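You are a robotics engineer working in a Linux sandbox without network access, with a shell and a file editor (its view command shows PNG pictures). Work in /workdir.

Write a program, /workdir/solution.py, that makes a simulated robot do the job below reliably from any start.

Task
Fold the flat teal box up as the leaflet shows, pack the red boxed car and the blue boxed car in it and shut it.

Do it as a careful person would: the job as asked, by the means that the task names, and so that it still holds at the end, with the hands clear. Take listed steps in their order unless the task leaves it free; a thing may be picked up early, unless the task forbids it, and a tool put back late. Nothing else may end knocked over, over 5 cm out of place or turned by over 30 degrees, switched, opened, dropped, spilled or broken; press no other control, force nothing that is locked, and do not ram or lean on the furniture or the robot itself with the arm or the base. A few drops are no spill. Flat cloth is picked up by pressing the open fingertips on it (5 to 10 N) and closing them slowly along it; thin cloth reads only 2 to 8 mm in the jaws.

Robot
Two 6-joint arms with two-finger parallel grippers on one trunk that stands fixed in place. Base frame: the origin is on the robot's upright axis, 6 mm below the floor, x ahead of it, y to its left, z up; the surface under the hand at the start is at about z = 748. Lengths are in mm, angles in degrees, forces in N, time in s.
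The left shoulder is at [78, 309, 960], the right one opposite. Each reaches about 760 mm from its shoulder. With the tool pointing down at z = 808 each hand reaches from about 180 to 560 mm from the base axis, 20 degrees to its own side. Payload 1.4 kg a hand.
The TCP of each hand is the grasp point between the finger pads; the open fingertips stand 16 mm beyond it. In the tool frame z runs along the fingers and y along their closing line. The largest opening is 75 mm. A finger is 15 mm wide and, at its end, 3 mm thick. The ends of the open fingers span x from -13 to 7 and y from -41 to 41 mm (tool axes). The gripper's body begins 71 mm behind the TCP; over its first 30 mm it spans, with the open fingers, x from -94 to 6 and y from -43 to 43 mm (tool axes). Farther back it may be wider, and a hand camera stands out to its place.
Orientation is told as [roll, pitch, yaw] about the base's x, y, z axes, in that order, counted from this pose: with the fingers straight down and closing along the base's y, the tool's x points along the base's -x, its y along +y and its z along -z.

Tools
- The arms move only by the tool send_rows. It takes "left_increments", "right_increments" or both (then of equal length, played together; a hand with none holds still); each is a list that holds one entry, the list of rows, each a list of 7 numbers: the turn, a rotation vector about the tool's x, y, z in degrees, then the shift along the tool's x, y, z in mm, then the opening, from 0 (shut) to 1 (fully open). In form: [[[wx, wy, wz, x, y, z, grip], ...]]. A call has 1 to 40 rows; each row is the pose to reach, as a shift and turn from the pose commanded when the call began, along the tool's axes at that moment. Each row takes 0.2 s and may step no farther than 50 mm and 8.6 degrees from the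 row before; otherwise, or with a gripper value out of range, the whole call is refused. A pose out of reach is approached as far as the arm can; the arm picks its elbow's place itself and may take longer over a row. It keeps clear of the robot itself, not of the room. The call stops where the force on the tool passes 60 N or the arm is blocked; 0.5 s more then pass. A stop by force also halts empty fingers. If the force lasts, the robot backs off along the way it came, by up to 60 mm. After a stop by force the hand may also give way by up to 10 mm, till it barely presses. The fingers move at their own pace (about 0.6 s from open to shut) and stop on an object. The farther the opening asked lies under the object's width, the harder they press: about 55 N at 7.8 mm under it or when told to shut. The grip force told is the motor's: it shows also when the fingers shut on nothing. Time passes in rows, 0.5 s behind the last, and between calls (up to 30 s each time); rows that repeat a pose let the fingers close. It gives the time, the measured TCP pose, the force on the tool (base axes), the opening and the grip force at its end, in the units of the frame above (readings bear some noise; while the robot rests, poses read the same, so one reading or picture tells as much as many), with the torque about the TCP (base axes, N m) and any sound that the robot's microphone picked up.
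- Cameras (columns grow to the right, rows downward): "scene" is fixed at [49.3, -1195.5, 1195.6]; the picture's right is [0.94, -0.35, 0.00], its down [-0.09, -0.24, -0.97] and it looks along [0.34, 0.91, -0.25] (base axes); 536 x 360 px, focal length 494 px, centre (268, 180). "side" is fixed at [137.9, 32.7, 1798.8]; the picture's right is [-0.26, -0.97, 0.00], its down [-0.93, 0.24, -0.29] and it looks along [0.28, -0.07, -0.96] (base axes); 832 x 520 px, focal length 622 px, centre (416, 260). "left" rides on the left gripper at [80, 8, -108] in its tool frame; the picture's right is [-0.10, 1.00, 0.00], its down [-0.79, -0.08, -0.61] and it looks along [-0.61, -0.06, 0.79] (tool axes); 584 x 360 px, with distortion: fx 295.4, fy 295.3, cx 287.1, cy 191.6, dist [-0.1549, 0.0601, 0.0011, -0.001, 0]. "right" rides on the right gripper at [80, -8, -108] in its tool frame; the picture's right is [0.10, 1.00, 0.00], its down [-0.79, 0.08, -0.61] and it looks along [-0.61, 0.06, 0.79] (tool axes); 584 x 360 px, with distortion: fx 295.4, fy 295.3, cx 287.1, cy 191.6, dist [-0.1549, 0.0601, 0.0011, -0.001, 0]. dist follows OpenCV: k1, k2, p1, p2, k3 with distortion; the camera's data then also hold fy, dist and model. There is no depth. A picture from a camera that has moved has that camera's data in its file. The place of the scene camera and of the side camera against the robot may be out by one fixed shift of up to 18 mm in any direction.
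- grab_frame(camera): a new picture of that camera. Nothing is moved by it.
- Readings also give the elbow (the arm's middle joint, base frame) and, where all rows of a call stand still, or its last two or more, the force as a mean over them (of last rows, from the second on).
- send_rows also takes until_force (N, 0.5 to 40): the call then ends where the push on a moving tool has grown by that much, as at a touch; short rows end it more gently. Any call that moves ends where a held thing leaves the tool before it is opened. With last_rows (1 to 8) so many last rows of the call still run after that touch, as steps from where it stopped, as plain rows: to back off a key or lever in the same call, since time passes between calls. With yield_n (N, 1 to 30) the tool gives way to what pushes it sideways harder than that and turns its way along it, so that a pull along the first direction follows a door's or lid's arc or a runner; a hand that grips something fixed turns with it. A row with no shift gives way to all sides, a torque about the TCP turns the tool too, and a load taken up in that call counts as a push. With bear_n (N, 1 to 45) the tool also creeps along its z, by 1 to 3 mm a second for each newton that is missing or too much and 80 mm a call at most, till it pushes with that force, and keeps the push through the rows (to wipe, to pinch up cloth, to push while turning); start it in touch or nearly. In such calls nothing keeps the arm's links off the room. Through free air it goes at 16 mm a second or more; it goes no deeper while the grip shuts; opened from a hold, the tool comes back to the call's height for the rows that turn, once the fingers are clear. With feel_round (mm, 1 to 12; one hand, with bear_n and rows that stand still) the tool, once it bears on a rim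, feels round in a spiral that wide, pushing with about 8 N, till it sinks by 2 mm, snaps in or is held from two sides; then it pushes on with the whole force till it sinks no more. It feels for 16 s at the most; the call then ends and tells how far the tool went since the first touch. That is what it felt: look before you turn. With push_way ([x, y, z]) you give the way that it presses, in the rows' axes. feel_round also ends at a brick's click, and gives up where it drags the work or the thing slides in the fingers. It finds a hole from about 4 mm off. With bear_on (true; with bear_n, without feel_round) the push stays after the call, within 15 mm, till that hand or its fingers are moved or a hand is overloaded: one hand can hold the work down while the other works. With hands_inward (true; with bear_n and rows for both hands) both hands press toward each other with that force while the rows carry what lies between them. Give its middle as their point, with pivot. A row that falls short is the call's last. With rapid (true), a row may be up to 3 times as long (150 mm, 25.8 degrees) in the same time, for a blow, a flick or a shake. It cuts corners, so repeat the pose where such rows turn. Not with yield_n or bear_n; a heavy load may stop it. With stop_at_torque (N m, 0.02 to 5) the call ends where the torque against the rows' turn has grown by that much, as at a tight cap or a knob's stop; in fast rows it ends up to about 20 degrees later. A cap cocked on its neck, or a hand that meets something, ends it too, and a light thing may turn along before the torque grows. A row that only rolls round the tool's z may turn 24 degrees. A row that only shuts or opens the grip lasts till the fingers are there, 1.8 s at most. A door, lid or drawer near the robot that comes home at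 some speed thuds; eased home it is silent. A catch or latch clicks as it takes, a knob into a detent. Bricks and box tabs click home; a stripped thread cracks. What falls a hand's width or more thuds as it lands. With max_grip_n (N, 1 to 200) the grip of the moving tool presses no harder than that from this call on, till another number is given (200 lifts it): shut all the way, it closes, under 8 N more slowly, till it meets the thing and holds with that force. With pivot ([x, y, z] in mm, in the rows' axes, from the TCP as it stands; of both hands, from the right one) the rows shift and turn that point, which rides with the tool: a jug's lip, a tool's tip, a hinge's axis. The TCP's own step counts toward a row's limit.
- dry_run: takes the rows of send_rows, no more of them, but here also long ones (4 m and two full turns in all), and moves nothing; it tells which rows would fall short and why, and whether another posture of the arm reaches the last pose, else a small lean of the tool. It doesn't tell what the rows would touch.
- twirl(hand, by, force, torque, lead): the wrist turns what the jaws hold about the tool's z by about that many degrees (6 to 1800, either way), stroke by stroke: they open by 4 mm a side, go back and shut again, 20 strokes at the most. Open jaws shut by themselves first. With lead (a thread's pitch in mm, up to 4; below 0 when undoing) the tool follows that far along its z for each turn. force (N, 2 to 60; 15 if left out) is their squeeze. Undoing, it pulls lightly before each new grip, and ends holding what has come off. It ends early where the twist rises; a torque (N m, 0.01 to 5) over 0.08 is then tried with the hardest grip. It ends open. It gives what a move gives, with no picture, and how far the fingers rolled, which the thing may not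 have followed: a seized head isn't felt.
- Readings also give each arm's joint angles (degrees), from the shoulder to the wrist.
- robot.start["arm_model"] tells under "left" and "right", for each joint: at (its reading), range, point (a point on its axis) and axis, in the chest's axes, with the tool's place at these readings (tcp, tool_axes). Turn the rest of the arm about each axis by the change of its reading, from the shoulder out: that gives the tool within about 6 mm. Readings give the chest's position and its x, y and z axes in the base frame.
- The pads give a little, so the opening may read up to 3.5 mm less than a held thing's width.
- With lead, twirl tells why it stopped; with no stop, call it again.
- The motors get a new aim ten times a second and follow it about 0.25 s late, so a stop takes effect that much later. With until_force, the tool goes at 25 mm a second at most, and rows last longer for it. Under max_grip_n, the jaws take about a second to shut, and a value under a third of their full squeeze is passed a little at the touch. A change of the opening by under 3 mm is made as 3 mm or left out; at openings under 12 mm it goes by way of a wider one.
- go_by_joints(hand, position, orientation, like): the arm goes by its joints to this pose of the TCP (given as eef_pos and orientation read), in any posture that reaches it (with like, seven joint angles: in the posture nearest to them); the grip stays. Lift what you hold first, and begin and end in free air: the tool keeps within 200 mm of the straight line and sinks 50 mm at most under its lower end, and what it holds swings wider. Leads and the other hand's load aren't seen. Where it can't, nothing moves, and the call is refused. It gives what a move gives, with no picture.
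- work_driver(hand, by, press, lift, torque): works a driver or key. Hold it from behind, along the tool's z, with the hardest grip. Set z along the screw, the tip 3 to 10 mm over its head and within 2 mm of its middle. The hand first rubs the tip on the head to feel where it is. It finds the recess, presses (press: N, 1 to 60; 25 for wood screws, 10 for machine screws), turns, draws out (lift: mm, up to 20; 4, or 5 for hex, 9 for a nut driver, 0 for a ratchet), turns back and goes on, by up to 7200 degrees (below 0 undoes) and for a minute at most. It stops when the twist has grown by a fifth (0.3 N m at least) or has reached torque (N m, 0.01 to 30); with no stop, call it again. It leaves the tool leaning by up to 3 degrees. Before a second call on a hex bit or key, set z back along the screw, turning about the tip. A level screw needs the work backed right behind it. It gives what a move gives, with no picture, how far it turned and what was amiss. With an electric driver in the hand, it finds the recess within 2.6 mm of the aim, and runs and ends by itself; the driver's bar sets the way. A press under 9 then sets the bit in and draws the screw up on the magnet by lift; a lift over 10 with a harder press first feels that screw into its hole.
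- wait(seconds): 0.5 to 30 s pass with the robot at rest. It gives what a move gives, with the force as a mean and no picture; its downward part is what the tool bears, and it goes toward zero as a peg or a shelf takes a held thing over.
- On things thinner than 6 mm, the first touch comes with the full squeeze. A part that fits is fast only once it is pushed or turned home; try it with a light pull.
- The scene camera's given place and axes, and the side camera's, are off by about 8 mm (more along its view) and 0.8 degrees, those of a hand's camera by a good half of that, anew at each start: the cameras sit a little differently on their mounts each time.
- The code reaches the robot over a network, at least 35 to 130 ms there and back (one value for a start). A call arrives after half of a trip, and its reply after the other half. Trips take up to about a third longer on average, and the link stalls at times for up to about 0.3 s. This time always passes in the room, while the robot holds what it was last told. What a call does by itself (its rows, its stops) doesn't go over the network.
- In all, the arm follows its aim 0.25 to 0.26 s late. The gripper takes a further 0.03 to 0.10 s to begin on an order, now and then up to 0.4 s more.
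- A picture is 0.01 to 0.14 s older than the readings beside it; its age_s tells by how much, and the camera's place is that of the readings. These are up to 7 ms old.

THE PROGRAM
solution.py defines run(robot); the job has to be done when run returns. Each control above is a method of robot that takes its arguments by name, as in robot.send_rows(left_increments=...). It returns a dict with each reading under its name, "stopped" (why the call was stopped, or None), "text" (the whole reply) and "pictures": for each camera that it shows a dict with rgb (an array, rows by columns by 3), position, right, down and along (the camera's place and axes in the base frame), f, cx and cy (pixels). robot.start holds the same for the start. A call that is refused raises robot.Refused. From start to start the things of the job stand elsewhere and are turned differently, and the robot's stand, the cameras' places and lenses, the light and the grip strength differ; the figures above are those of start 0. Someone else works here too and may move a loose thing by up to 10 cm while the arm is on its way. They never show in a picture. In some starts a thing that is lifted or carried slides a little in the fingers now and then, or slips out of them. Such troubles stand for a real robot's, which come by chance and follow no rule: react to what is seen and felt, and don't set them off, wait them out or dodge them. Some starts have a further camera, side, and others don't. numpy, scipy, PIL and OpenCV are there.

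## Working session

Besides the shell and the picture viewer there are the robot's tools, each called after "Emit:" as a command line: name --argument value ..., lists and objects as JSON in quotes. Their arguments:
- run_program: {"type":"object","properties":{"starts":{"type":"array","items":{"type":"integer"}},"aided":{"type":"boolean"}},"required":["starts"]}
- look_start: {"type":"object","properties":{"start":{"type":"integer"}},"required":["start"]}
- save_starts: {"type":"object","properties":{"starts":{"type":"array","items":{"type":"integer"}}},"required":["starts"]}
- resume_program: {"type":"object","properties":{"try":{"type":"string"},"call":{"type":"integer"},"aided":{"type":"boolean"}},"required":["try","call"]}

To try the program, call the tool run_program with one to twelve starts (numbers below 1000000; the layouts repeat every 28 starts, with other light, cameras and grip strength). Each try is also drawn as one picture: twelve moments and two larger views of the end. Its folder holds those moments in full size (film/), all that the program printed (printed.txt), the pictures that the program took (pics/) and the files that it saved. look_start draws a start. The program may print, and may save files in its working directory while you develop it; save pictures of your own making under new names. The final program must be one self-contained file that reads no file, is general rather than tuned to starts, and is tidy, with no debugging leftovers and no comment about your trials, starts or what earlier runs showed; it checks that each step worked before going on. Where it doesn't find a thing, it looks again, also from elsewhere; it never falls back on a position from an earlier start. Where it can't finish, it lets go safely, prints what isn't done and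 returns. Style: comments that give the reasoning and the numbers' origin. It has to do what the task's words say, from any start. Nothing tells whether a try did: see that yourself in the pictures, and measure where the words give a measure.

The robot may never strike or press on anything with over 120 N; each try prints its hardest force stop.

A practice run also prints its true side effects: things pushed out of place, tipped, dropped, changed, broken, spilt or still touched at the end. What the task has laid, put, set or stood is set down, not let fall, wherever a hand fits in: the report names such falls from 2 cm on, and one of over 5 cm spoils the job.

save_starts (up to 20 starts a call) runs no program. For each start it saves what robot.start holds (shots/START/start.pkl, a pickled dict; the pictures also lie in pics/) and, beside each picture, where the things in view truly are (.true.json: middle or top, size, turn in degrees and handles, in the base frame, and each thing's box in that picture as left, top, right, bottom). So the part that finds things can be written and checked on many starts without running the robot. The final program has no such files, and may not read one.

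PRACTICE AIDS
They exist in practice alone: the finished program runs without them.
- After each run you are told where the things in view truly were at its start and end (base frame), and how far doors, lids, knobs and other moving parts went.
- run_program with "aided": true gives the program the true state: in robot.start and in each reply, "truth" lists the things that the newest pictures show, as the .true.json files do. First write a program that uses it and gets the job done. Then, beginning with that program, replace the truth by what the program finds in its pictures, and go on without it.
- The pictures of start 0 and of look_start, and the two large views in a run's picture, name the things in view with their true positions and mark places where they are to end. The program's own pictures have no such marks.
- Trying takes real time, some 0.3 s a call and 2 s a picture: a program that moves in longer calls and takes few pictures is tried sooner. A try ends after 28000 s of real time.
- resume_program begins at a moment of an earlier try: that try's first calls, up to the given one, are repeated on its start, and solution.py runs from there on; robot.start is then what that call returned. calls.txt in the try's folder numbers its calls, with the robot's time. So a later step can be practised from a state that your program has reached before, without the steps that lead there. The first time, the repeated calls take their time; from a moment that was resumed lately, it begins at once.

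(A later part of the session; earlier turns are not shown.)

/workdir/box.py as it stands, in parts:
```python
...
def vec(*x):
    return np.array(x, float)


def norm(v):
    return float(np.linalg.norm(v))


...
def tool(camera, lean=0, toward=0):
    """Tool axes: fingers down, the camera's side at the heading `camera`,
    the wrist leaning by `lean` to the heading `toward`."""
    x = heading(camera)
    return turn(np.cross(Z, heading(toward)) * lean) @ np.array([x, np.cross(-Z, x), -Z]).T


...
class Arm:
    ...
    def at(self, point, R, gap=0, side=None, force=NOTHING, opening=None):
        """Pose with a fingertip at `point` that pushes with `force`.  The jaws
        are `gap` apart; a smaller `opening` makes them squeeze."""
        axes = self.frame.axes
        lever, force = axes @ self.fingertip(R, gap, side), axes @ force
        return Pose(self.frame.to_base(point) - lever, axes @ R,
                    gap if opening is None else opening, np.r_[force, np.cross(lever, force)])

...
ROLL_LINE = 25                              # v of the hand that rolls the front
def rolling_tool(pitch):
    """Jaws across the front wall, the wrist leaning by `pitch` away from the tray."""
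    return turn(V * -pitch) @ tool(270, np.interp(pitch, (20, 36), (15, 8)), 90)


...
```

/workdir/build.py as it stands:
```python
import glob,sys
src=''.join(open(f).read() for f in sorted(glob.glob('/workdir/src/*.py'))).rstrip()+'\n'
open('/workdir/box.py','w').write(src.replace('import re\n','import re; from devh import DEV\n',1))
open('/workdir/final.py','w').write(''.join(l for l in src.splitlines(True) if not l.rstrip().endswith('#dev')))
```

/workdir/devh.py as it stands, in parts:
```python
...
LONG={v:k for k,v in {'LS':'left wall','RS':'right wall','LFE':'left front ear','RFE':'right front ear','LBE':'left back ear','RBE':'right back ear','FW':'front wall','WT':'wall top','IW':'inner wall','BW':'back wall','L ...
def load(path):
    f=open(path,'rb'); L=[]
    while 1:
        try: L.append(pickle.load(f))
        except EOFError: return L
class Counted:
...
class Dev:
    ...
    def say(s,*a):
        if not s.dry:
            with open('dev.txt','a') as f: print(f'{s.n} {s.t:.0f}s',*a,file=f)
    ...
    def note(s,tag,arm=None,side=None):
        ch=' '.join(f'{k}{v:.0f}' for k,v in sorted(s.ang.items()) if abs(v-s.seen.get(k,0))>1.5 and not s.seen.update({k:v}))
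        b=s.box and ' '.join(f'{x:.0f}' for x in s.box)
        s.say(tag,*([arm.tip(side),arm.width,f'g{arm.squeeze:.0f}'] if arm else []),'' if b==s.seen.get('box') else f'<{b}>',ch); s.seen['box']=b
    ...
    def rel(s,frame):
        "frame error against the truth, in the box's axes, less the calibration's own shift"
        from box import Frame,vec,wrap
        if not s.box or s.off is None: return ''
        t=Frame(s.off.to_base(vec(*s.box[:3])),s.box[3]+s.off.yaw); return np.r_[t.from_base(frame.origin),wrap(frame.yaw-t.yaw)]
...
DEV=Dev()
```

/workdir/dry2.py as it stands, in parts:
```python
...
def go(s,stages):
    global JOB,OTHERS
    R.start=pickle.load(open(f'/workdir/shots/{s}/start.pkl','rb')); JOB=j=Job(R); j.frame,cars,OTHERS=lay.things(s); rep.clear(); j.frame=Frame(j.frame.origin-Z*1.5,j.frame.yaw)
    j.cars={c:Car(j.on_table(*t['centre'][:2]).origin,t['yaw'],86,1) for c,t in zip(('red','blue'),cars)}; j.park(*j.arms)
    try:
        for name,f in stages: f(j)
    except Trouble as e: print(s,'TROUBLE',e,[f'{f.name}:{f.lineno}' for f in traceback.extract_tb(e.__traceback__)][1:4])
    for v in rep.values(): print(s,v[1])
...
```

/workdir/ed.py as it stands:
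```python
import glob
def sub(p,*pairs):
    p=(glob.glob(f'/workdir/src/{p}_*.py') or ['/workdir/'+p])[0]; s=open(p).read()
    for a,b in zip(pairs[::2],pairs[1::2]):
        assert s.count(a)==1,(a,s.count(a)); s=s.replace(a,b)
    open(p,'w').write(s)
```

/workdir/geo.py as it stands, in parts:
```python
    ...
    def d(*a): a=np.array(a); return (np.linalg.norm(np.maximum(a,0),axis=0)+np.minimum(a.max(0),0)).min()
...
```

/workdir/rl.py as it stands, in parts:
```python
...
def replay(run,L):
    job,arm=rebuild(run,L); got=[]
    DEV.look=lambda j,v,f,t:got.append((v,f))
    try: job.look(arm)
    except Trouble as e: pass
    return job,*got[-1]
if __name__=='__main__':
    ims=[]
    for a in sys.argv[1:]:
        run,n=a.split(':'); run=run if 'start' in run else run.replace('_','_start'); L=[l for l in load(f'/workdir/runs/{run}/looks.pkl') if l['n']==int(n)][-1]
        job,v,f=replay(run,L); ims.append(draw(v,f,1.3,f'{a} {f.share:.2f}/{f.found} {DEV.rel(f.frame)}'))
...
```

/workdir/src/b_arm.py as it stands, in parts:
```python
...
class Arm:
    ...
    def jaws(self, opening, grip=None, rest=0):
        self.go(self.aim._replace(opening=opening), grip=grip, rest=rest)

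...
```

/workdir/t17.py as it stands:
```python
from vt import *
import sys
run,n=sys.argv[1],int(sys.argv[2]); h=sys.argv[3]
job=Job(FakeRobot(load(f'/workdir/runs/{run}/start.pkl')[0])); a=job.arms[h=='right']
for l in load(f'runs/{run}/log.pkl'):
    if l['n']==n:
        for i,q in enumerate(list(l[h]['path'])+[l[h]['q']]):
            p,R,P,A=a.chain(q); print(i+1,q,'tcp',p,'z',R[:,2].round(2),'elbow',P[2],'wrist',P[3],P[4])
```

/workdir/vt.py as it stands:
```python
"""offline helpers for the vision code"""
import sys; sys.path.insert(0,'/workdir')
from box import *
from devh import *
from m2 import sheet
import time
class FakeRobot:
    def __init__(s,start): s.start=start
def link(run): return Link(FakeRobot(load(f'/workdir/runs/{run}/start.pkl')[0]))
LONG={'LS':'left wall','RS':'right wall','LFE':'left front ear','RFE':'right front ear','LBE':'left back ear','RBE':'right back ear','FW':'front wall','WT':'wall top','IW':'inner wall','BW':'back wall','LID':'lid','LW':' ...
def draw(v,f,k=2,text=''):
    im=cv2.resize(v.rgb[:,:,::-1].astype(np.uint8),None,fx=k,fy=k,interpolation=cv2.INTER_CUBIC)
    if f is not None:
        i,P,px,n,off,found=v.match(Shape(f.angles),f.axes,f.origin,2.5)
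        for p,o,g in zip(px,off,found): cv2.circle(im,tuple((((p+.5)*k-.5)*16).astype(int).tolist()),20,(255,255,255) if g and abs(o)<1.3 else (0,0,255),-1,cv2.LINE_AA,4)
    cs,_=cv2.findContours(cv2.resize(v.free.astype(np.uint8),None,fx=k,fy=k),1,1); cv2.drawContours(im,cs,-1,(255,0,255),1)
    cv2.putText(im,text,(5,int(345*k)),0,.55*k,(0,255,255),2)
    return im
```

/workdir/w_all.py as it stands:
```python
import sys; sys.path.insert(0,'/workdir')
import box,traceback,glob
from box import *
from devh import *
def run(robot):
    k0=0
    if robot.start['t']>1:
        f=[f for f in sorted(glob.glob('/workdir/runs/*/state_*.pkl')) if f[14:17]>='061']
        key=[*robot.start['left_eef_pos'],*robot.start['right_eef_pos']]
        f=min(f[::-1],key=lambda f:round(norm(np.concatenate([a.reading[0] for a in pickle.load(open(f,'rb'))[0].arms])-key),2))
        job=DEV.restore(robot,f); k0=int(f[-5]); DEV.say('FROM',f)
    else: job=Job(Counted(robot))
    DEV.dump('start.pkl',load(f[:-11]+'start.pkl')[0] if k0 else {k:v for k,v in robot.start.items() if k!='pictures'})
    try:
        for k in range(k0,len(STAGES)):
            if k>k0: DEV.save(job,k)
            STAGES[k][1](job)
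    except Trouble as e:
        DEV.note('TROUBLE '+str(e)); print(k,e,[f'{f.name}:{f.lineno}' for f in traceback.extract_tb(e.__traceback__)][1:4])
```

```bash
cd /workdir && for s in 0 15; do tail -3 runs/066_start$s/dev.txt | cut -c1-200; done; for s in 101 102; do echo; sed -n '/ 82 61/,$p' runs/066_start$s/dev.txt | cut -c1-200; done; for s in 0 15 101 102; do echo $s $(grep " open " runs/066_start$s/dev.txt | sed 's/.*g[0-9]* //; s/<.*>//' | tr '\n' '|'); done; python rl.py 066_0:139 066_15:167
```

```text
136 263s carried [ 35.2 -82.4  14.7] 2.0 g45 <409 29 749 -47 1> 
139 269s look l 0.35/91 [-1.2  0.6 -1.8 -0.3] LS119/85~2.9 LBE?0/-29~2.8
139 269s TROUBLE the box does not look as it should <408 29 748 -47 0> RS80
164 347s look r 0.89/220 [-0.7  2.1  0.5  0. ] LS119/81~3.0 LFE?-12/-12~1.9 LBE?-36/-12~3.0
167 351s look l 0.54/76 [-1.9  5.6  3.7 -1.2] LS120/81~3.0 LBE?-36/-12~3.0 RS63/68~2.5
167 351s TROUBLE the box does not look as it should  

185 351s 82 61 [-40.8  25.   21.4] [-72.6  26.9  26.3] [-43.1  26.9  24.2] 27.6 g2  IW69 LFE92
186 353s forward [-44.3  25.7  21. ] 27.6 g2  IW76
187 356s pinched [-58.4  25.2  23.8] 8.4 g37  IW120 LFE90 LS88 WT59
192 364s on [-74.5 -52.5  46.7] 0.0 g35 <410 33 750 -49 1> 
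193 366s pressed [-73.  -57.2  41.4] 0.0 g35 <410 32 750 -49 1> 
194 368s eased [-63.2  26.2  22. ] 8.4 g37 <410 32 749 -49 0> IW116 WT63
195 370s unloaded [-63.8  25.4  23.8] 8.4 g37  
196 371s let go [-71.4 -57.2  40.1] 0.0 g35  IW86 RS88 WT70
197 374s locked [-52.2 -63.2  84.8] 0.0 g34 <410 35 749 -48 0> FW88 IW90 WT60
201 384s home [-63.6 -25.7  -0.2] 0.0 g34 <411 51 749 -50 0> FW41 IW68 LFE83 RFE71 RS73 WT37
202 387s off [-52.4  -9.7  81.9] 0.0 g35 <411 50 749 -50 0> 
202 387s TROUBLE the tabs did not click home  

170 338s 82 61 [-40.8  25.   21.4] [-75.8  22.2  28.9] [-45.1  22.2  27. ] 28.8 g0 <404 22 733 -51 0> IW65 LFE93
171 340s forward [-45.3  21.   25.6] 28.8 g0  IW70
172 343s pinched [-61.2  21.5  29.8] 8.2 g42  IW122 LFE90 WT56
177 351s on [-76.5 -53.9  47.2] 0.0 g8 <405 21 735 -51 1> 
178 353s pressed [-74.1 -57.9  42.8] 0.0 g8  
179 355s eased [-66.3  22.3  28.1] 8.2 g43 <405 21 733 -51 0> IW119 LS88 WT60
180 357s unloaded [-66.1  21.5  30.6] 8.0 g42 <405 21 734 -51 0> 
181 359s let go [-73.7 -58.9  41. ] 0.0 g8  IW86 RS88 WT69
182 362s locked [-53.8 -64.7  86. ] 0.0 g8 <405 21 733 -51 0> FW88 IW90 RS86 WT62
186 371s home [-68.2 -11.2  39.5] 0.0 g9 <412 39 733 -52 0> FW82 IW66 LS86 RFE123 RS93 WT47
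187 375s off [-51.5  -8.7  82.5] 0.0 g8  FW53 LFE84 RFE80 RS76 WT38
187 375s TROUBLE the tabs did not click home  
0 RS29| RS65| LS30| LS66|
15 | | | | | RS33| RS69| | LS31| LS64|
101 RS27| RS68| LS24| LS51| LS70|
102 RS30| RS69| LS30| LS69|
```

View /workdir/v/rl.png

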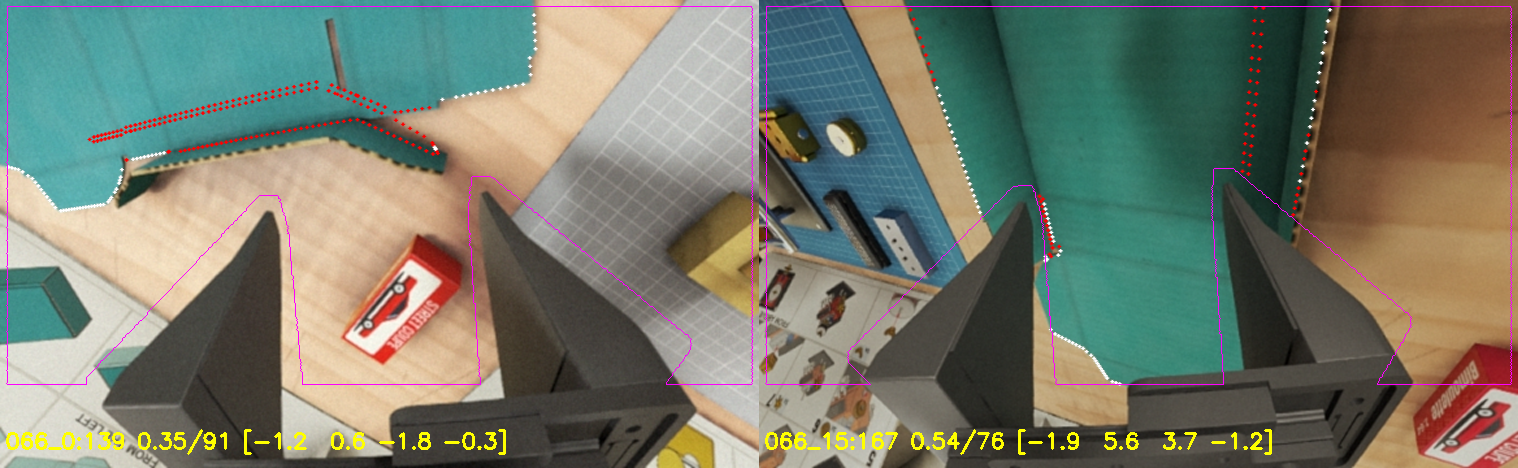

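```bash
cd /workdir && grep -h "LS?" runs/066_start{0,15,101,102}/dev.txt | grep LFE | cut -c1-200; python rl.py $(for s in 0 15 101 102; do grep "LS?" runs/066_start$s/dev.txt | grep LFE | tail -1 | awk -v s=$s '{print "066_" s ":" $1}'; done)
```

```text
110 214s look l 0.94/238 [ 0.1  2.1 -1.5  0.6] LS?118/86~2.0 LFE?-36/-29~3.0 LBE?-61/-29~2.8
161 342s look l 0.99/217 [ 0.3 -0.1 -0.1 -0.1] LS?120/81~2.2 LFE?-36/-12~3.0 LBE?-36/-12~2.8
131 253s look l 0.98/317 [-1.1  0.6 -1.7  0.1] LS?87/88~0.6 LFE?-28/-38~3.0 LBE?-36/-38~2.0
115 236s look l 0.99/298 [ 0.1  0.  -2.   0.8] LS?86/86~0.6 LFE?-40/-31~2.9 LBE?-31/-31~2.1
```

View /workdir/v/rl.png

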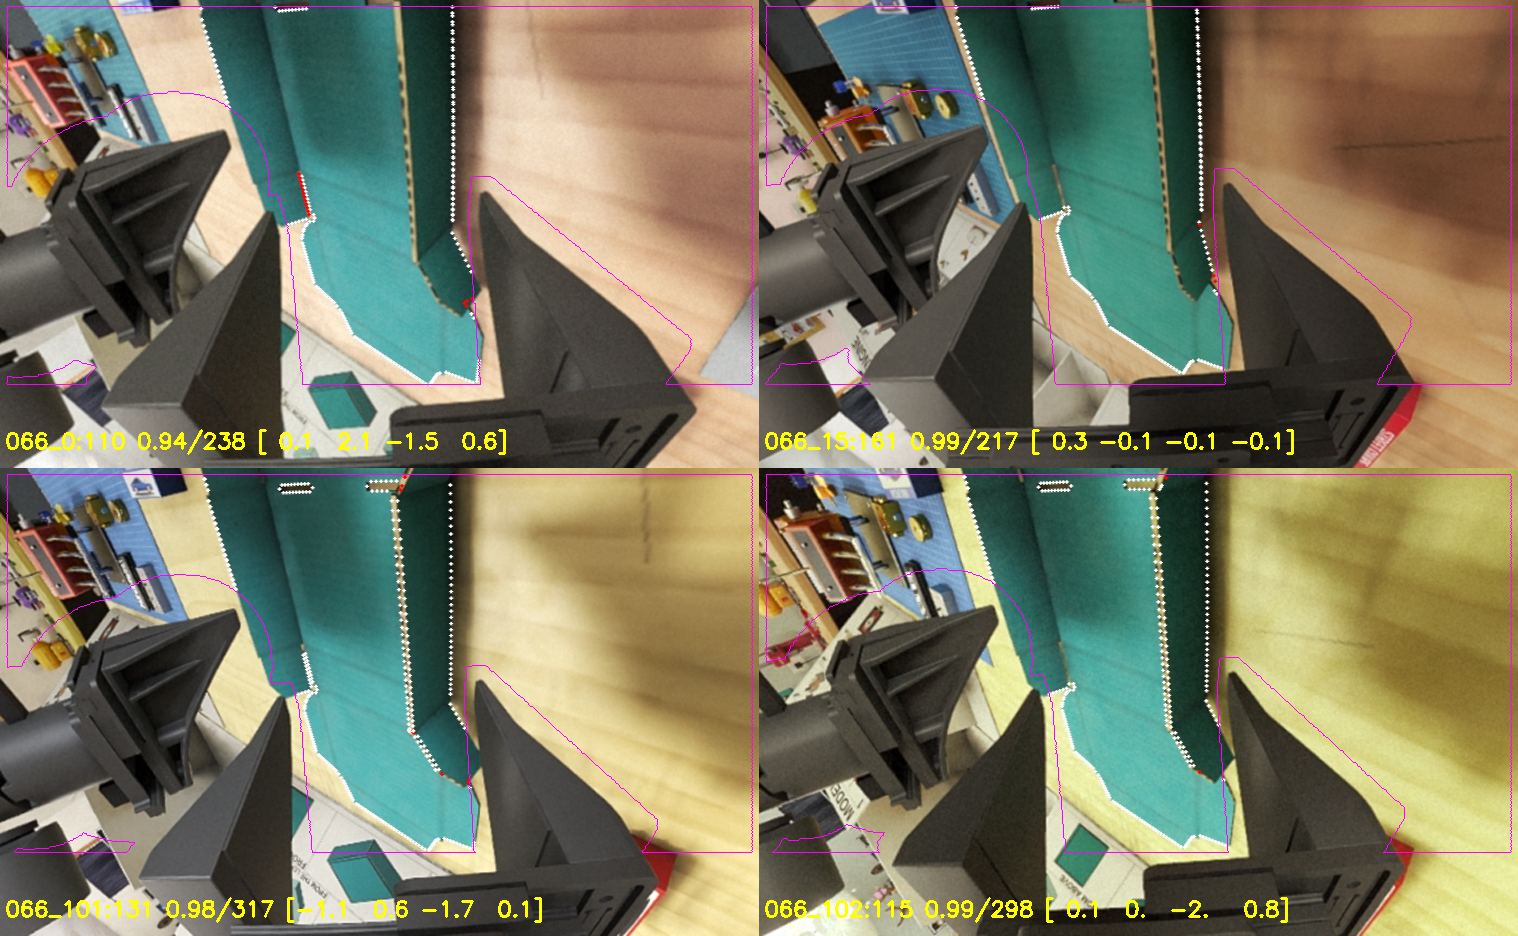

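```bash
cd /workdir && cat > solution.py <<'E'
import sys; sys.path.insert(0,'/workdir')
from devh import *
def run(robot):
    r=Counted(robot)
    def g(o,n=3,**k):
        x=r.send_rows(left_increments=[[[0,0,0,0,0,0,o/75]]*n],**k); DEV.note(f"{o} {k} w{x['left_grip_width']} g{x['left_finger_force']} right g{x['right_finger_force']}")
    g(0); g(0,max_grip_n=12); g(0,6); g(0,max_grip_n=11); g(3.2,max_grip_n=12); g(3.2,6); g(6.5); g(6.5,6); g(0,max_grip_n=6); g(0,6); g(24)
E
```

```text
(no output)
```

Emit:
resume_program --try "066_start101" --call 193 --aided true

```text
start 101: the program ran to its end; ended at 382 s after 11 calls; force stops 0; side effects: car box front is still touched; car box inner is still touched; car box roll is still touched; picture: runs/067_start101/film.png
truly, at the start (base frame, mm): flat teal box middle [339.0, -50.0, 749.0], turned -84.0 degrees; boxed car middle [398.0, 164.0, 761.0], turned 133.0 degrees; flat teal box inside top [341.0, -50.0, 750.0], turned -84.0 degrees; boxed car middle [265.0, -247.0, 761.0], turned 58.0 degrees; square mast middle [322.0, 385.0, 830.0], turned -85.0 degrees; block battery middle [180.0, 414.0, 758.0], turned -85.0 degrees; start tree base middle [304.0, 554.0, 767.0], turned -85.0 degrees; knurled top nut middle [164.0, 488.0, 758.0], turned -175.0 degrees; battery cover middle [186.0, 334.0, 760.0], turned -85.0 degrees; flat teal box right side middle [349.0, -148.0, 749.0], turned to 0.0 degrees (shut 90.0, open 0.0); flat teal box right front ear middle [256.0, -157.0, 749.0], turned to -0.0 degrees (shut 90.0, open 0.0); white lamp pod middle [153.0, 577.0, 759.0], turned -85.0 degrees; start tree leaflet middle [502.0, 570.0, 880.0], turned -85.0 degrees; flat teal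 box front wall middle [249.0, -59.0, 749.0], turned to -0.0 degrees (shut 90.0, open 0.0); flat teal box wall top middle [224.0, -62.0, 749.0], turned to -0.0 degrees (shut 90.0, open 0.0); flat teal box right back ear middle [438.0, -138.0, 749.0], turned to 0.0 degrees (shut 90.0, open 0.0)
truly, at the end (base frame, mm): flat teal box middle [410.0, 32.0, 749.0], turned -139.0 degrees; boxed car middle [488.0, 228.0, 761.0], turned -178.0 degrees; flat teal box inside top [411.0, 31.0, 750.0], turned -139.0 degrees; boxed car middle [260.0, -244.0, 761.0], turned 91.0 degrees; flat teal box left front ear middle [405.0, 115.0, 771.0], turned to 90.0 degrees (shut 90.0, open 0.0); flat teal box wall top middle [368.0, 82.0, 793.0], turned to 70.3 degrees (shut 90.0, open 0.0); flat teal box right front ear middle [329.0, 49.0, 771.0], turned to 90.0 degrees (shut 90.0, open 0.0); flat teal box inner wall middle [377.0, 71.0, 776.0], turned to 78.8 degrees (shut 90.0, open 0.0); flat teal box front wall middle [365.0, 85.0, 770.0], turned to 90.6 degrees (shut 90.0, open 0.0); flat teal box left side middle [469.0, 83.0, 770.0], turned to 88.2 degrees (shut 90.0, open 0.0); flat teal box right side middle [352.0, -18.0, 770.0], turned to 88.2 degrees (shut 90.0, open 0.0); flat teal box left back ear middle [536.0, 28.0, 770.0], turned to -37.6 degrees (shut 90.0, open 0.0); flat teal box back wall middle [470.0, -36.0, 749.0], turned to -0.0 degrees (shut 90.0, open 0.0); flat teal box right back ear middle [411.0, -86.0, 770.0], turned to -0.6 degrees (shut 90.0, open 0.0); flat teal box lid middle [526.0, -101.0, 749.0], turned to 0.2 degrees (shut 90.0, open 0.0); flat teal box left lid wing middle [594.0, -45.0, 749.0], turned to 0.0 degrees (shut 90.0, open 0.0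)
truly, parts that move: flat teal box right side turns from 90 (shut) to 0 (open) degrees: 0 at the start, 0 to 132.3 on the way, 88.2 at the end; flat teal box right front ear turns from 90 (shut) to 0 (open) degrees: -0 at the start, -0 to 147.2 on the way, 90 at the end; flat teal box front wall turns from 90 (shut) to 0 (open) degrees: -0 at the start, -0 to 90.7 on the way, 90.6 at the end; flat teal box wall top turns from 90 (shut) to 0 (open) degrees: -0 at the start, -0 to 72 on the way, 70.3 at the end; flat teal box right back ear turns from 90 (shut) to 0 (open) degrees: 0 at the start, -0.6 to 0.1 on the way, -0.6 at the end; flat teal box left side turns from 90 (shut) to 0 (open) degrees: 0 at the start, 0 to 159.9 on the way, 88.2 at the end; flat teal box left back ear turns from 90 (shut) to 0 (open) degrees: 0 at the start, -75.4 to 0.3 on the way, -37.6 at the end; flat teal box left front ear turns from 90 (shut) to 0 (open) degrees: -0 at the start, -75.4 to 147.2 on the way, 90 at the end
```

```bash
cd /workdir && cat runs/067*/dev.txt | cut -c1-200
```

```text
1 367s 0 {} w8.4 g37.2 right g34.9 <410 32 750 -49 1> FW91 IW119 LBE-38 LFE90 LS88 RFE90 RS92 WT60
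2 368s 0 {'max_grip_n': 12} w8.4 g36.5 right g34.4  
3 370s 0 {} w8.4 g36.3 right g34.9  
4 371s 0 {'max_grip_n': 11} w8.4 g36.6 right g34.3  
5 372s 3.2 {'max_grip_n': 12} w8.4 g36.6 right g34.8  
6 374s 3.2 {} w8.4 g36.7 right g34.3  
7 375s 6.5 {} w8.4 g36.6 right g34.5  
8 377s 6.5 {} w8.4 g36.9 right g35.0  
9 378s 0 {'max_grip_n': 6} w8.4 g36.8 right g34.9  
10 380s 0 {} w8.4 g36.8 right g34.9  
11 382s 24 {} w24.5 g1.0 right g34.6 <410 32 749 -49 0> IW79 RS88 WT70
```

```bash
cd /workdir && sed -i 's/^    g(0); .*/    g(12.5); g(0,4,max_grip_n=12); g(0); g(13); g(0,4,max_grip_n=18); g(0); g(13); g(0,4,max_grip_n=24); g(0); g(13); g(24)/' solution.py
```

```text
(no output)
```

Emit:
resume_program --try "066_start101" --call 193 --aided true

```text
start 101: the program ran to its end; ended at 381 s after 11 calls; force stops 0; side effects: car box front is still touched; car box roll is still touched; car box left side is still touched; picture: runs/068_start101/film.png
truly, at the start (base frame, mm): flat teal box middle [339.0, -50.0, 749.0], turned -84.0 degrees; boxed car middle [398.0, 164.0, 761.0], turned 133.0 degrees; flat teal box inside top [341.0, -50.0, 750.0], turned -84.0 degrees; boxed car middle [265.0, -247.0, 761.0], turned 58.0 degrees; square mast middle [322.0, 385.0, 830.0], turned -85.0 degrees; block battery middle [180.0, 414.0, 758.0], turned -85.0 degrees; start tree base middle [304.0, 554.0, 767.0], turned -85.0 degrees; knurled top nut middle [164.0, 488.0, 758.0], turned -175.0 degrees; battery cover middle [186.0, 334.0, 760.0], turned -85.0 degrees; flat teal box right side middle [349.0, -148.0, 749.0], turned to 0.0 degrees (shut 90.0, open 0.0); flat teal box right front ear middle [256.0, -157.0, 749.0], turned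 to -0.0 degrees (shut 90.0, open 0.0); white lamp pod middle [153.0, 577.0, 759.0], turned -85.0 degrees; start tree leaflet middle [502.0, 570.0, 880.0], turned -85.0 degrees; flat teal box front wall middle [249.0, -59.0, 749.0], turned to -0.0 degrees (shut 90.0, open 0.0); flat teal box wall top middle [224.0, -62.0, 749.0], turned to -0.0 degrees (shut 90.0, open 0.0); flat teal box right back ear middle [438.0, -138.0, 749.0], turned to 0.0 degrees (shut 90.0, open 0.0)
truly, at the end (base frame, mm): flat teal box middle [412.0, 31.0, 749.0], turned -139.0 degrees; boxed car middle [488.0, 228.0, 761.0], turned -178.0 degrees; flat teal box inside top [413.0, 29.0, 751.0], turned -139.0 degrees; boxed car middle [260.0, -244.0, 761.0], turned 91.0 degrees; flat teal box inner wall middle [371.0, 78.0, 773.0], turned to 106.6 degrees (shut 90.0, open 0.0); flat teal box front wall middle [367.0, 83.0, 770.0], turned to 89.6 degrees (shut 90.0, open 0.0); flat teal box wall top middle [369.0, 81.0, 793.0], turned to 71.9 degrees (shut 90.0, open 0.0); flat teal box right front ear middle [331.0, 48.0, 771.0], turned to 89.6 degrees (shut 90.0, open 0.0); flat teal box left side middle [471.0, 81.0, 771.0], turned to 88.2 degrees (shut 90.0, open 0.0); flat teal box right side middle [354.0, -19.0, 771.0], turned to 88.2 degrees (shut 90.0, open 0.0); flat teal box left back ear middle [537.0, 26.0, 771.0], turned to -37.6 degrees (shut 90.0, open 0.0); flat teal box back wall middle [471.0, -38.0, 750.0], turned to -0.5 degrees (shut 90.0, open 0.0); flat teal box right back ear middle [412.0, -88.0, 771.0], turned to -0.6 degrees (shut 90.0, open 0.0); flat teal box lid middle [527.0, -103.0, 749.0], turned to -0.3 degrees (shut 90.0, open 0.0); flat teal box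 left lid wing middle [596.0, -48.0, 749.0], turned to 0.0 degrees (shut 90.0, open 0.0); flat teal box right lid wing middle [462.0, -162.0, 750.0], turned to 1.4 degrees (shut 90.0, open 0.0)
truly, parts that move: flat teal box right side turns from 90 (shut) to 0 (open) degrees: 0 at the start, 0 to 91.7 on the way, 88.2 at the end; flat teal box right front ear turns from 90 (shut) to 0 (open) degrees: -0 at the start, -0 to 89.6 on the way, 89.6 at the end; flat teal box front wall turns from 90 (shut) to 0 (open) degrees: -0 at the start, -0 to 90.6 on the way, 89.6 at the end; flat teal box wall top turns from 90 (shut) to 0 (open) degrees: -0 at the start, -0 to 72.3 on the way, 71.9 at the end; flat teal box right back ear turns from 90 (shut) to 0 (open) degrees: 0 at the start, -0.6 to 0 on the way, -0.6 at the end; flat teal box inner wall turns from 90 (shut) to 0 (open) degrees: 119.2 at the start, 101 to 119.2 on the way, 106.6 at the end; flat teal box left side turns from 90 (shut) to 0 (open) degrees: 88 at the start, 88 to 88.3 on the way, 88.2 at the end; flat teal box left back ear turns from 90 (shut) to 0 (open) degrees: -37.6 at the start, -37.6 to -37.6 on the way, -37.6 at the end
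```

```bash
cd /workdir && cat runs/068*/dev.txt | cut -c1-200
```

```text
1 367s 12.5 {} w12.6 g1.5 right g34.5 <412 32 749 -49 0> FW90 IW101 LBE-38 LS88 RS88 WT71
2 369s 0 {'max_grip_n': 12} w11.2 g9.7 right g35.0  IW103
3 370s 0 {} w11.2 g9.6 right g34.7  
4 371s 13 {} w11.2 g9.5 right g34.9  
5 373s 0 {'max_grip_n': 18} w8.8 g31.2 right g35.1  IW109
6 374s 0 {} w8.8 g31.0 right g34.6  
7 375s 13 {} w12.9 g0.0 right g34.3  IW107
8 377s 0 {'max_grip_n': 24} w8.8 g31.6 right g34.9 <412 31 750 -49 1> 
9 378s 0 {} w8.8 g32.3 right g35.2  
10 379s 13 {} w12.6 g0.1 right g34.3  
11 381s 24 {} w23.8 g0.1 right g35.2 <412 31 749 -49 0> 
```

```bash
cd /workdir && python - <<'E'
from ed import sub
sub('i','''        # A hard pinch holds the inner wall up, and without any it springs past the slots.
        left.go(left.at((-65, ROLL_LINE, 21), rolling_tool(-3), force=U * 2 - Z * 12), rest=5, grip=12)
        DEV.note('eased', left)  #dev
        left.go(left.at((-65, ROLL_LINE, 21), rolling_tool(0)))
        DEV.note('unloaded', left)  #dev
        left.jaws(24, rest=1)
''','''        # The pinch holds the inner wall up.  Pinched anew, it drags the tabs into the slots.
        for opening in (12.5, 0, 12.5, 0):
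            left.jaws(opening, rest=2)
            DEV.note('anew', left)  #dev
        left.go(left.at((-65, ROLL_LINE, 21), rolling_tool(0)))
        left.jaws(24, rest=1)
''',"tool(180, 30, -20), vec(-77, -55, 43)","tool(180, 35, -16), vec(-77, -55, 43)")
sub('d','np.arange(low, high + 1, 4.0)','np.arange(low, high + 1, 2.0)')
sub('g',"min(peak, 120))","min(peak, 108))")
E
python build.py; python dry2.py | grep -v "shut"; cp w_all.py solution.py
cat > rall.py <<'E'
"""replay every look of the runs; report those off the truth"""
from rl import *
import time
from multiprocessing import Pool
def one(run):
    out=[]; T=[]
    for L in load(f'/workdir/runs/{run}/looks.pkl'):
        if L['tag']!='look' or (ONLY and not L['unsure']): continue
        t=time.process_time(); job,v,f=replay(run,L); T.append(time.process_time()-t); e=DEV.rel(f.frame); d=np.sqrt(np.diag(f.covariance))
        bad=[f"{LONG[k]}{a:.0f}/{L['ang'].get(LONG[k],0):.0f}~{s:.1f}" for (k,a),s in zip(f.angles.items(),d[6:]) if k in LONG and s<2.6 and abs(a-L['ang'].get(LONG[k],0))>4]
        if bad or f.share<.7 or len(e) and (norm(e[:2])>5 or abs(e[3])>1.5): out.append(f"{run}:{L['n']} {f.share:.2f}/{f.found} {e} d{d[2:5]} "+' '.join(bad))
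    return out+[f'{run} {len(T)} looks, max {max(T):.1f}s sum {sum(T):.0f}s']
ONLY='-u' in sys.argv
if __name__=='__main__':
    import glob,os
    runs=[os.path.basename(r) for a in sys.argv[1:] if a!='-u' for r in sorted(glob.glob(f'/workdir/runs/{a}*'))]
    for o in Pool(2).map(one,runs): print(*o,sep='\n')
E
OMP_NUM_THREADS=1 python rall.py -u 066
```

```text
6 fold_front:1618 roll_inner_wall:1438 l 1/2 tip[-56.  25.  23.] hands-7
6 fold_front:1618 roll_inner_wall:1444 l 0/2 tip[-56.  25.  22.] hands-6
6 fold_front:1618 roll_inner_wall:1446 l 0/12 tip[-59.  25.  21.] hands-7
6 fold_front:1619 lock_tabs:1462 r 2/6 tip[-77. -55.  43.] box right wall-0
6 fold_front:1619 lock_tabs:1464 r 0/7 tip[-77. -55.  43.] box right wall-0
6 fold_front:1619 lock_tabs:1473 r 0/12 tip[-77. -55.  43.] box right wall-0
rows,calls,pictures [1965, 276, 43] time 558.6
066_start0:116 0.66/106 [-2.3  5.   1.4 -0.4] d[0.3 2.1 0.5] 
066_start0:139 0.35/91 [-1.2  0.6 -1.8 -0.3] d[0.1 0.6 0.6] 
066_start0 11 looks, max 0.6s sum 4s
066_start101 10 looks, max 0.7s sum 4s
066_start102 9 looks, max 0.6s sum 3s
066_start15:167 0.54/76 [-1.9  5.6  3.7 -1.2] d[0.4 2.5 0.5] 
066_start15 13 looks, max 0.6s sum 4s
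```

```bash
cd /workdir && grep SAVED runs/066_start10{1,2}/dev.txt
```

```text
runs/066_start101/dev.txt:19 25s SAVED 1
runs/066_start101/dev.txt:74 136s SAVED 2
runs/066_start101/dev.txt:132 255s SAVED 3
runs/066_start102/dev.txt:19 25s SAVED 1
runs/066_start102/dev.txt:79 158s SAVED 2
runs/066_start102/dev.txt:116 239s SAVED 3
```

Emit:
resume_program --try "066_start102" --call 116 --aided true

```text
start 102: the program ran to its end; ended at 358 s after 66 calls; force stops 0; side effects: car box front is still touched; car box inner is still touched; car box roll is still touched; picture: runs/069_start102/film.png
truly, at the start (base frame, mm): flat teal box middle [418.0, 56.0, 733.0], turned -90.0 degrees; boxed car middle [300.0, 221.0, 746.0], turned 164.0 degrees; flat teal box inside top [420.0, 56.0, 735.0], turned -90.0 degrees; boxed car middle [359.0, -218.0, 747.0], turned 114.0 degrees; flat teal box left front ear middle [326.0, 155.0, 733.0], turned to -0.0 degrees (shut 90.0, open 0.0); flat teal box left side middle [419.0, 154.0, 733.0], turned to 0.0 degrees (shut 90.0, open 0.0); carburetor middle [288.0, -371.0, 745.0], turned -97.0 degrees; flat teal box front wall middle [327.0, 57.0, 733.0], turned to -0.0 degrees (shut 90.0, open 0.0); flat teal box wall top middle [302.0, 57.0, 733.0], turned to -0.0 degrees (shut 90.0, open 0.0); flat teal box inner wall middle [278.0, 57.0, 733.0], turned to 0.0 degrees (shut 90.0, open 0.0); finned valve cover middle [397.0, -384.0, 741.0], turned -97.0 degrees; flat teal box left back ear middle [509.0, 154.0, 733.0], turned to 0.0 degrees (shut 90.0, open 0.0); crank pulley middle [302.0, -292.0, 740.0], turned -97.0 degrees; intake manifold middle [411.0, -305.0, 745.0], turned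 -97.0 degrees; flat teal box back wall middle [509.0, 56.0, 733.0], turned to -0.0 degrees (shut 90.0, open 0.0); flat teal box right front ear middle [325.0, -41.0, 733.0], turned to -0.0 degrees (shut 90.0, open 0.0)
truly, at the end (base frame, mm): flat teal box middle [406.0, 22.0, 733.0], turned -141.0 degrees; boxed car middle [493.0, 211.0, 746.0], turned 179.0 degrees; flat teal box inside top [407.0, 21.0, 735.0], turned -141.0 degrees; boxed car middle [249.0, -254.0, 748.0], turned -91.0 degrees; flat teal box wall top middle [364.0, 73.0, 777.0], turned to 72.5 degrees (shut 90.0, open 0.0); flat teal box left front ear middle [402.0, 105.0, 756.0], turned to 89.6 degrees (shut 90.0, open 0.0); flat teal box inner wall middle [368.0, 68.0, 757.0], turned to 98.8 degrees (shut 90.0, open 0.0); flat teal box front wall middle [362.0, 75.0, 755.0], turned to 89.7 degrees (shut 90.0, open 0.0); flat teal box right front ear middle [325.0, 41.0, 756.0], turned to 89.6 degrees (shut 90.0, open 0.0); flat teal box right side middle [346.0, -27.0, 755.0], turned to 88.3 degrees (shut 90.0, open 0.0); flat teal box left side middle [465.0, 71.0, 755.0], turned to 88.3 degrees (shut 90.0, open 0.0); flat teal box back wall middle [463.0, -48.0, 733.0], turned to -0.0 degrees (shut 90.0, open 0.0); flat teal box left back ear middle [530.0, 12.0, 755.0], turned to -30.8 degrees (shut 90.0, open 0.0); flat teal box right back ear middle [403.0, -97.0, 755.0], turned to -0.5 degrees (shut 90.0, open 0.0); flat teal box lid middle [518.0, -114.0, 734.0], turned to 0.1 degrees (shut 90.0, open 0.0); flat teal box left lid wing middle [587.0, -60.0, 734.0], turned to 0.0 degrees (shut 90.0, open 0.0)
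truly, parts that move: flat teal box left front ear turns from 90 (shut) to 0 (open) degrees: -0 at the start, -46.2 to 149.7 on the way, 89.6 at the end; flat teal box left side turns from 90 (shut) to 0 (open) degrees: 0 at the start, 0 to 151.8 on the way, 88.3 at the end; flat teal box front wall turns from 90 (shut) to 0 (open) degrees: -0 at the start, -0 to 90.7 on the way, 89.7 at the end; flat teal box wall top turns from 90 (shut) to 0 (open) degrees: -0 at the start, -0 to 73.8 on the way, 72.5 at the end; flat teal box inner wall turns from 90 (shut) to 0 (open) degrees: 0 at the start, 0 to 121.4 on the way, 98.8 at the end; flat teal box left back ear turns from 90 (shut) to 0 (open) degrees: 0 at the start, -46.2 to 0.1 on the way, -30.8 at the end; flat teal box back wall turns from 90 (shut) to 0 (open) degrees: -0 at the start, -0.5 to 3 on the way, -0 at the end; flat teal box right front ear turns from 90 (shut) to 0 (open) degrees: -0 at the start, -0 to 146.8 on the way, 89.6 at the end
3 left hand out of reach, approached as far as the arm can: row 1 (row 1: the arm can't take that pose from this posture; short by 0.0 mm and 3.0 degrees) ['fold_front:1619', 'lock_tabs:1468', 'jaws:270']
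```

```bash
cd /workdir; sed -n '/ 82 61/,$p' runs/069*/dev.txt | sed 's/WT90[^ ]* IW90[^ ]*//' | cut -c1-200
```

```text
172 341s 82 61 [-40.8  25.   21.4] [-74.7  24.2  25.7] [-43.7  24.2  23.6] 29.0 g1  IW71
173 342s forward [-40.6  22.9  21.5] 29.0 g1  FW89 LFE91 WT74
174 346s pinched [-55.2  24.3  25.6] 8.2 g45  FW91 IW121 WT57
179 353s on [-73.7 -54.   46.4] 0.0 g8 <405 21 735 -51 1> LS88 WT59
180 356s pressed [-71.1 -55.9  43. ] 0.0 g8  
181 358s NOTE ["left hand out of reach, approached as far as the arm can: row 1 (row 1: the arm can't take that pose from this posture; short by 0.0 mm and 3.0 degrees)"]
182 358s TROUBLE left hand out of reach, approached as far as the arm can: row 1 (row 1: the arm can't take that pose from this posture; short by 0.0 mm and 3.0 degrees) <406 22 733 -51 0> IW99 LFE90 
```

```bash
cd /workdir && python t17.py 069_start102 173 left | cut -c1-100;  python t17.py 069_start102 174 left | cut -c1-100 | tail -12; python t17.py 069_start102 181 left | cut -c1-100; python t17.py 069_start102 180 right | cut -c1-100 | tail -2; python t17.py 069_start102 180 left | cut -c1-100 | tail -1;  tail -12 runs/069_start102/calls.txt; grep -rh "take that pose" runs/*/printed.txt runs/*/dev.txt | cut -c1-220 | sort | uniq -c
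```

```text
1 [22.3 57.4 76.2 61.5 80.6 59.9] tcp [386.9  96.2 758.7] z [-0.3 -0.1 -0.9] elbow [ 284.2  208.1 11
2 [22.9 59.7 71.2 64.6 80.7 61. ] tcp [393.8  88.7 760.8] z [-0.3 -0.1 -0.9] elbow [ 288.2  203.6 10
3 [22.9 59.7 71.2 64.6 80.7 61. ] tcp [393.8  88.7 760.8] z [-0.3 -0.1 -0.9] elbow [ 288.2  203.6 10
4 [22.9 58.1 71.2 66.5 78.3 60.6] tcp [389.7  83.3 776.2] z [-0.3 -0.1 -0.9] elbow [ 284.8  205.  10
4 [22.2 56.1 77.1 57.9 78.9 60.3] tcp [398.1  87.  762.4] z [-0.2 -0.1 -1. ] elbow [ 281.2  209.7 11
5 [21.9 54.5 79.9 55.1 78.1 59.7] tcp [397.3  88.  762.9] z [-0.2 -0.1 -1. ] elbow [ 277.9  212.7 11
6 [21.5 52.9 82.7 52.4 77.3 59.1] tcp [396.6  88.9 763.3] z [-0.2 -0.1 -1. ] elbow [ 274.6  215.7 11
7 [21.1 51.5 85.4 49.6 76.5 58.5] tcp [395.8  89.9 763.7] z [-0.2 -0.2 -1. ] elbow [ 271.4  218.6 11
8 [20.7 50.1 88.  47.  75.6 57.9] tcp [395.   90.8 764.1] z [-0.2 -0.2 -1. ] elbow [ 268.2  221.5 11
9 [20.3 48.8 90.5 44.3 74.7 57.3] tcp [394.2  91.8 764.5] z [-0.1 -0.2 -1. ] elbow [ 265.1  224.3 11
10 [19.9 47.6 93.  41.7 73.8 56.8] tcp [393.3  92.8 764.8] z [-0.1 -0.2 -1. ] elbow [ 262.   227.1 1
11 [20.3 48.8 90.5 44.3 74.7 57.3] tcp [394.2  91.8 764.5] z [-0.1 -0.2 -1. ] elbow [ 265.1  224.3 1
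12 [20.7 50.1 88.  47.  75.6 57.9] tcp [395.   90.8 764.2] z [-0.2 -0.2 -1. ] elbow [ 268.2  221.5 1
13 [20.7 50.1 88.  47.  75.6 57.9] tcp [395.   90.8 764.2] z [-0.2 -0.2 -1. ] elbow [ 268.2  221.5 1
14 [20.7 50.1 88.  47.  75.6 57.9] tcp [395.   90.8 764.2] z [-0.2 -0.2 -1. ] elbow [ 268.2  221.5 1
15 [20.7 48.9 87.8 50.5 74.1 58.3] tcp [386.3  89.8 777.5] z [-0.2 -0.2 -0.9] elbow [ 264.8  222.9 1
1 [20.7 50.1 88.  47.  75.6 57.9] tcp [395.   90.8 764.2] z [-0.2 -0.2 -1. ] elbow [ 268.2  221.5 11
2 [20.7 50.1 88.  47.  75.6 57.9] tcp [395.   90.8 764.2] z [-0.2 -0.2 -1. ] elbow [ 268.2  221.5 11
3 [20.7 50.1 88.  47.  75.6 57.9] tcp [395.   90.8 764.2] z [-0.2 -0.2 -1. ] elbow [ 268.2  221.5 11
4 [20.6 48.8 87.9 50.6 73.8 58.1] tcp [385.5  89.9 778.2] z [-0.2 -0.2 -0.9] elbow [ 264.6  223.2 11
8 [ 35.1  49.2 109.4  25.4  74.5  88.4] tcp [294.9 -28.2 704.4] z [-0.2  0.2 -1. ] elbow [ 239.8 -17
9 [ 35.3  42.6 105.9  22.8  56.5  88.9] tcp [316.5  39.5 790.6] z [-0.2  0.5 -0.8] elbow [ 222.  -18
1 [20.6 48.9 87.9 50.4 74.  58.1] tcp [386.2  90.1 777.4] z [-0.2 -0.2 -0.9] elbow [ 264.8  223.  11
171 339.9 s send_rows
172 341.1 s send_rows
173 342.4 s send_rows
174 345.8 s send_rows
175 346.9 s send_rows
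176 347.9 s send_rows
177 349.3 s send_rows
178 351.4 s send_rows
179 353.4 s send_rows
180 355.7 s send_rows
181 357.5 s send_rows
182 358.4 s go_by_joints
      1 181 358s NOTE ["left hand out of reach, approached as far as the arm can: row 1 (row 1: the arm can't take that pose from this posture; short by 0.0 mm and 3.0 degrees)"]
      1 182 358s TROUBLE left hand out of reach, approached as far as the arm can: row 1 (row 1: the arm can't take that pose from this posture; short by 0.0 mm and 3.0 degrees) <406 22 733 -51 0> IW99 LFE90 RS88 WT72
      1 3 left hand out of reach, approached as far as the arm can: row 1 (row 1: the arm can't take that pose from this posture; short by 0.0 mm and 3.0 degrees) ['fold_front:1619', 'lock_tabs:1468', 'jaws:270']
```

```bash
cd /workdir && cat > solution.py <<'E'
import sys; sys.path.insert(0,'/workdir')
from devh import *
def run(robot):
    r=Counted(robot)
    def d(row,h='left'):
        x=r.dry_run(**{h+'_increments':[[row]]}); DEV.say(row,x['text'][:400])
    for row in ([0]*7,[0]*6+[.17],[0]*6+[1],[0,0,0,5,0,0,0],[0,0,0,10,0,0,0],[0,0,0,20,0,0,0],[0,0,0,30,0,0,0],[0,0,0,45,0,0,0],[0,0,0,-5,0,0,0.17],[0,0,0,0,0,-.1,0.17]): d(row)
    for o in (.167,0,.167,0):
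        x=r.send_rows(left_increments=[[[0,0,0,0,0,0,o]]*3]); DEV.note(x['text'][:300].replace('\n','|'))
E
```

```text
(no output)
```

Emit:
resume_program --try "069_start102" --call 180 --aided true

```text
start 102: the program ran to its end; ended at 363 s after 14 calls; force stops 0; side effects: car box front is still touched; car box inner is still touched; car box roll is still touched; picture: runs/070_start102/film.png
truly, at the start (base frame, mm): flat teal box middle [418.0, 56.0, 733.0], turned -90.0 degrees; boxed car middle [300.0, 221.0, 746.0], turned 164.0 degrees; flat teal box inside top [420.0, 56.0, 735.0], turned -90.0 degrees; boxed car middle [359.0, -218.0, 747.0], turned 114.0 degrees; flat teal box left front ear middle [326.0, 155.0, 733.0], turned to -0.0 degrees (shut 90.0, open 0.0); flat teal box left side middle [419.0, 154.0, 733.0], turned to 0.0 degrees (shut 90.0, open 0.0); carburetor middle [288.0, -371.0, 745.0], turned -97.0 degrees; flat teal box front wall middle [327.0, 57.0, 733.0], turned to -0.0 degrees (shut 90.0, open 0.0); flat teal box wall top middle [302.0, 57.0, 733.0], turned to -0.0 degrees (shut 90.0, open 0.0); flat teal box inner wall middle [278.0, 57.0, 733.0], turned to 0.0 degrees (shut 90.0, open 0.0); finned valve cover middle [397.0, -384.0, 741.0], turned -97.0 degrees; flat teal box left back ear middle [509.0, 154.0, 733.0], turned to 0.0 degrees (shut 90.0, open 0.0); crank pulley middle [302.0, -292.0, 740.0], turned -97.0 degrees; intake manifold middle [411.0, -305.0, 745.0], turned -97.0 degrees; flat teal box back wall middle [509.0, 56.0, 733.0], turned to -0.0 degrees (shut 90.0, open 0.0); flat teal box right front ear middle [325.0, -41.0, 733.0], turned to -0.0 degrees (shut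 90.0, open 0.0)
truly, at the end (base frame, mm): flat teal box middle [406.0, 22.0, 734.0], turned -140.0 degrees; boxed car middle [493.0, 211.0, 746.0], turned 179.0 degrees; flat teal box inside top [407.0, 21.0, 736.0], turned -140.0 degrees; boxed car middle [249.0, -254.0, 748.0], turned -91.0 degrees; flat teal box wall top middle [364.0, 73.0, 777.0], turned to 77.3 degrees (shut 90.0, open 0.0); flat teal box left front ear middle [402.0, 105.0, 756.0], turned to 89.6 degrees (shut 90.0, open 0.0); flat teal box inner wall middle [366.0, 71.0, 757.0], turned to 103.1 degrees (shut 90.0, open 0.0); flat teal box front wall middle [362.0, 76.0, 755.0], turned to 89.9 degrees (shut 90.0, open 0.0); flat teal box right front ear middle [325.0, 41.0, 756.0], turned to 89.6 degrees (shut 90.0, open 0.0); flat teal box right side middle [346.0, -27.0, 756.0], turned to 88.5 degrees (shut 90.0, open 0.0); flat teal box left side middle [465.0, 71.0, 756.0], turned to 88.5 degrees (shut 90.0, open 0.0); flat teal box back wall middle [463.0, -48.0, 735.0], turned to -0.4 degrees (shut 90.0, open 0.0); flat teal box right back ear middle [403.0, -96.0, 756.0], turned to -0.5 degrees (shut 90.0, open 0.0); flat teal box left back ear middle [530.0, 12.0, 756.0], turned to -30.7 degrees (shut 90.0, open 0.0); flat teal box lid middle [518.0, -114.0, 735.0], turned to 0.1 degrees (shut 90.0, open 0.0); flat teal box left lid wing middle [587.0, -60.0, 735.0], turned to 0.0 degrees (shut 90.0, open 0.0)
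truly, parts that move: flat teal box left front ear turns from 90 (shut) to 0 (open) degrees: -0 at the start, -30.7 to 149.7 on the way, 89.6 at the end; flat teal box left side turns from 90 (shut) to 0 (open) degrees: 0 at the start, 0 to 91.3 on the way, 88.5 at the end; flat teal box front wall turns from 90 (shut) to 0 (open) degrees: -0 at the start, -0 to 90.7 on the way, 89.9 at the end; flat teal box wall top turns from 90 (shut) to 0 (open) degrees: -0 at the start, -0 to 77.3 on the way, 77.3 at the end; flat teal box inner wall turns from 90 (shut) to 0 (open) degrees: 0 at the start, 0 to 121.4 on the way, 103.1 at the end; flat teal box left back ear turns from 90 (shut) to 0 (open) degrees: 0 at the start, -30.8 to 0 on the way, -30.7 at the end; flat teal box back wall turns from 90 (shut) to 0 (open) degrees: -0 at the start, -0.5 to 3 on the way, -0.4 at the end; flat teal box right front ear turns from 90 (shut) to 0 (open) degrees: -0 at the start, -0 to 146.8 on the way, 89.6 at the end
```

```bash
cd /workdir && cat runs/070*/dev.txt | cut -c1-460
```

```text
1 356s [0, 0, 0, 0, 0, 0, 0] every row is in reach
2 356s [0, 0, 0, 0, 0, 0, 0.17] every row is in reach
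3 356s [0, 0, 0, 0, 0, 0, 1] every row is in reach
4 356s [0, 0, 0, 5, 0, 0, 0] every row is in reach
5 356s [0, 0, 0, 10, 0, 0, 0] every row is in reach
6 356s [0, 0, 0, 20, 0, 0, 0] every row is in reach
7 356s [0, 0, 0, 30, 0, 0, 0] every row is in reach
8 356s [0, 0, 0, 45, 0, 0, 0] every row is in reach
9 356s [0, 0, 0, -5, 0, 0, 0.17] every row is in reach
10 356s [0, 0, 0, 0, 0, -0.1, 0.17] every row is in reach
11 359s t: 358.7|left_eef_pos: [385.8, 89.8, 778.2]|left_orientation: [-2.4, 17.5, 38.2]|left_ft_force: [-0.2, -0.6, -0.4]|left_mean force: [-0.21, -0.42, 0.09]|left_torque: [0.11, 0.11, 0.0]|left_grip_width: 12.5|left_finger_force: 1.7|left_joint angles: [20.6, 48.8, 0.0, 88.0, 50.5, 73.8, 58.1]|left_elbow <406 22 734 -51 0> FW90 IW101 LBE-31 LFE90 LS88 RFE90 RS88 WT70
12 360s t: 360.1|left_eef_pos: [384.9, 90.5, 778.0]|left_orientation: [-2.0, 17.5, 38.3]|left_ft_force: [-0.2, 0.2, 0.1]|left_mean force: [-0.04, 0.07, 0.24]|left_torque: [0.02, 0.02, -0.03]|left_grip_width: 8.5|left_finger_force: 45.9|left_joint angles: [20.6, 48.7, 0.0, 88.0, 50.8, 74.1, 58.2]|left_elbow:  IW110
13 362s t: 361.6|left_eef_pos: [385.0, 90.7, 778.0]|left_orientation: [-1.9, 17.5, 38.3]|left_ft_force: [-1.1, 0.3, -0.1]|left_mean force: [-0.04, -0.03, -0.54]|left_torque: [-0.01, -0.04, 0.0]|left_grip_width: 12.5|left_finger_force: 0.1|left_joint angles: [20.6, 48.7, 0.0, 88.0, 50.8, 74.1, 58.2]|left_elb  IW102 WT76
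14 363s t: 363.0|left_eef_pos: [385.0, 90.9, 778.0]|left_orientation: [-1.9, 17.5, 38.4]|left_ft_force: [0.7, 0.7, 0.1]|left_mean force: [0.98, -0.24, 0.23]|left_torque: [-0.06, 0.08, 0.01]|left_grip_width: 8.8|left_finger_force: 58.0|left_joint angles: [20.6, 48.7, 0.0, 88.0, 50.8, 74.1, 58.3]|left_elbow:  <406 22 734 -50 1> 
```

```bash
cd /workdir && cat > solution.py <<'E'
import sys; sys.path.insert(0,'/workdir')
from devh import *
def run(robot):
    r=Counted(robot)
    for o in (.167,0,.167,0,.32):
        x=r.send_rows(left_increments=[[[0,0,0,0,0,0,o]]*3]); DEV.note([(i,l) for i,l in enumerate(x['text'].split('\n')) if not l.startswith(('left_','right_','chest','truth'))])
E
```

```text
(no output)
```

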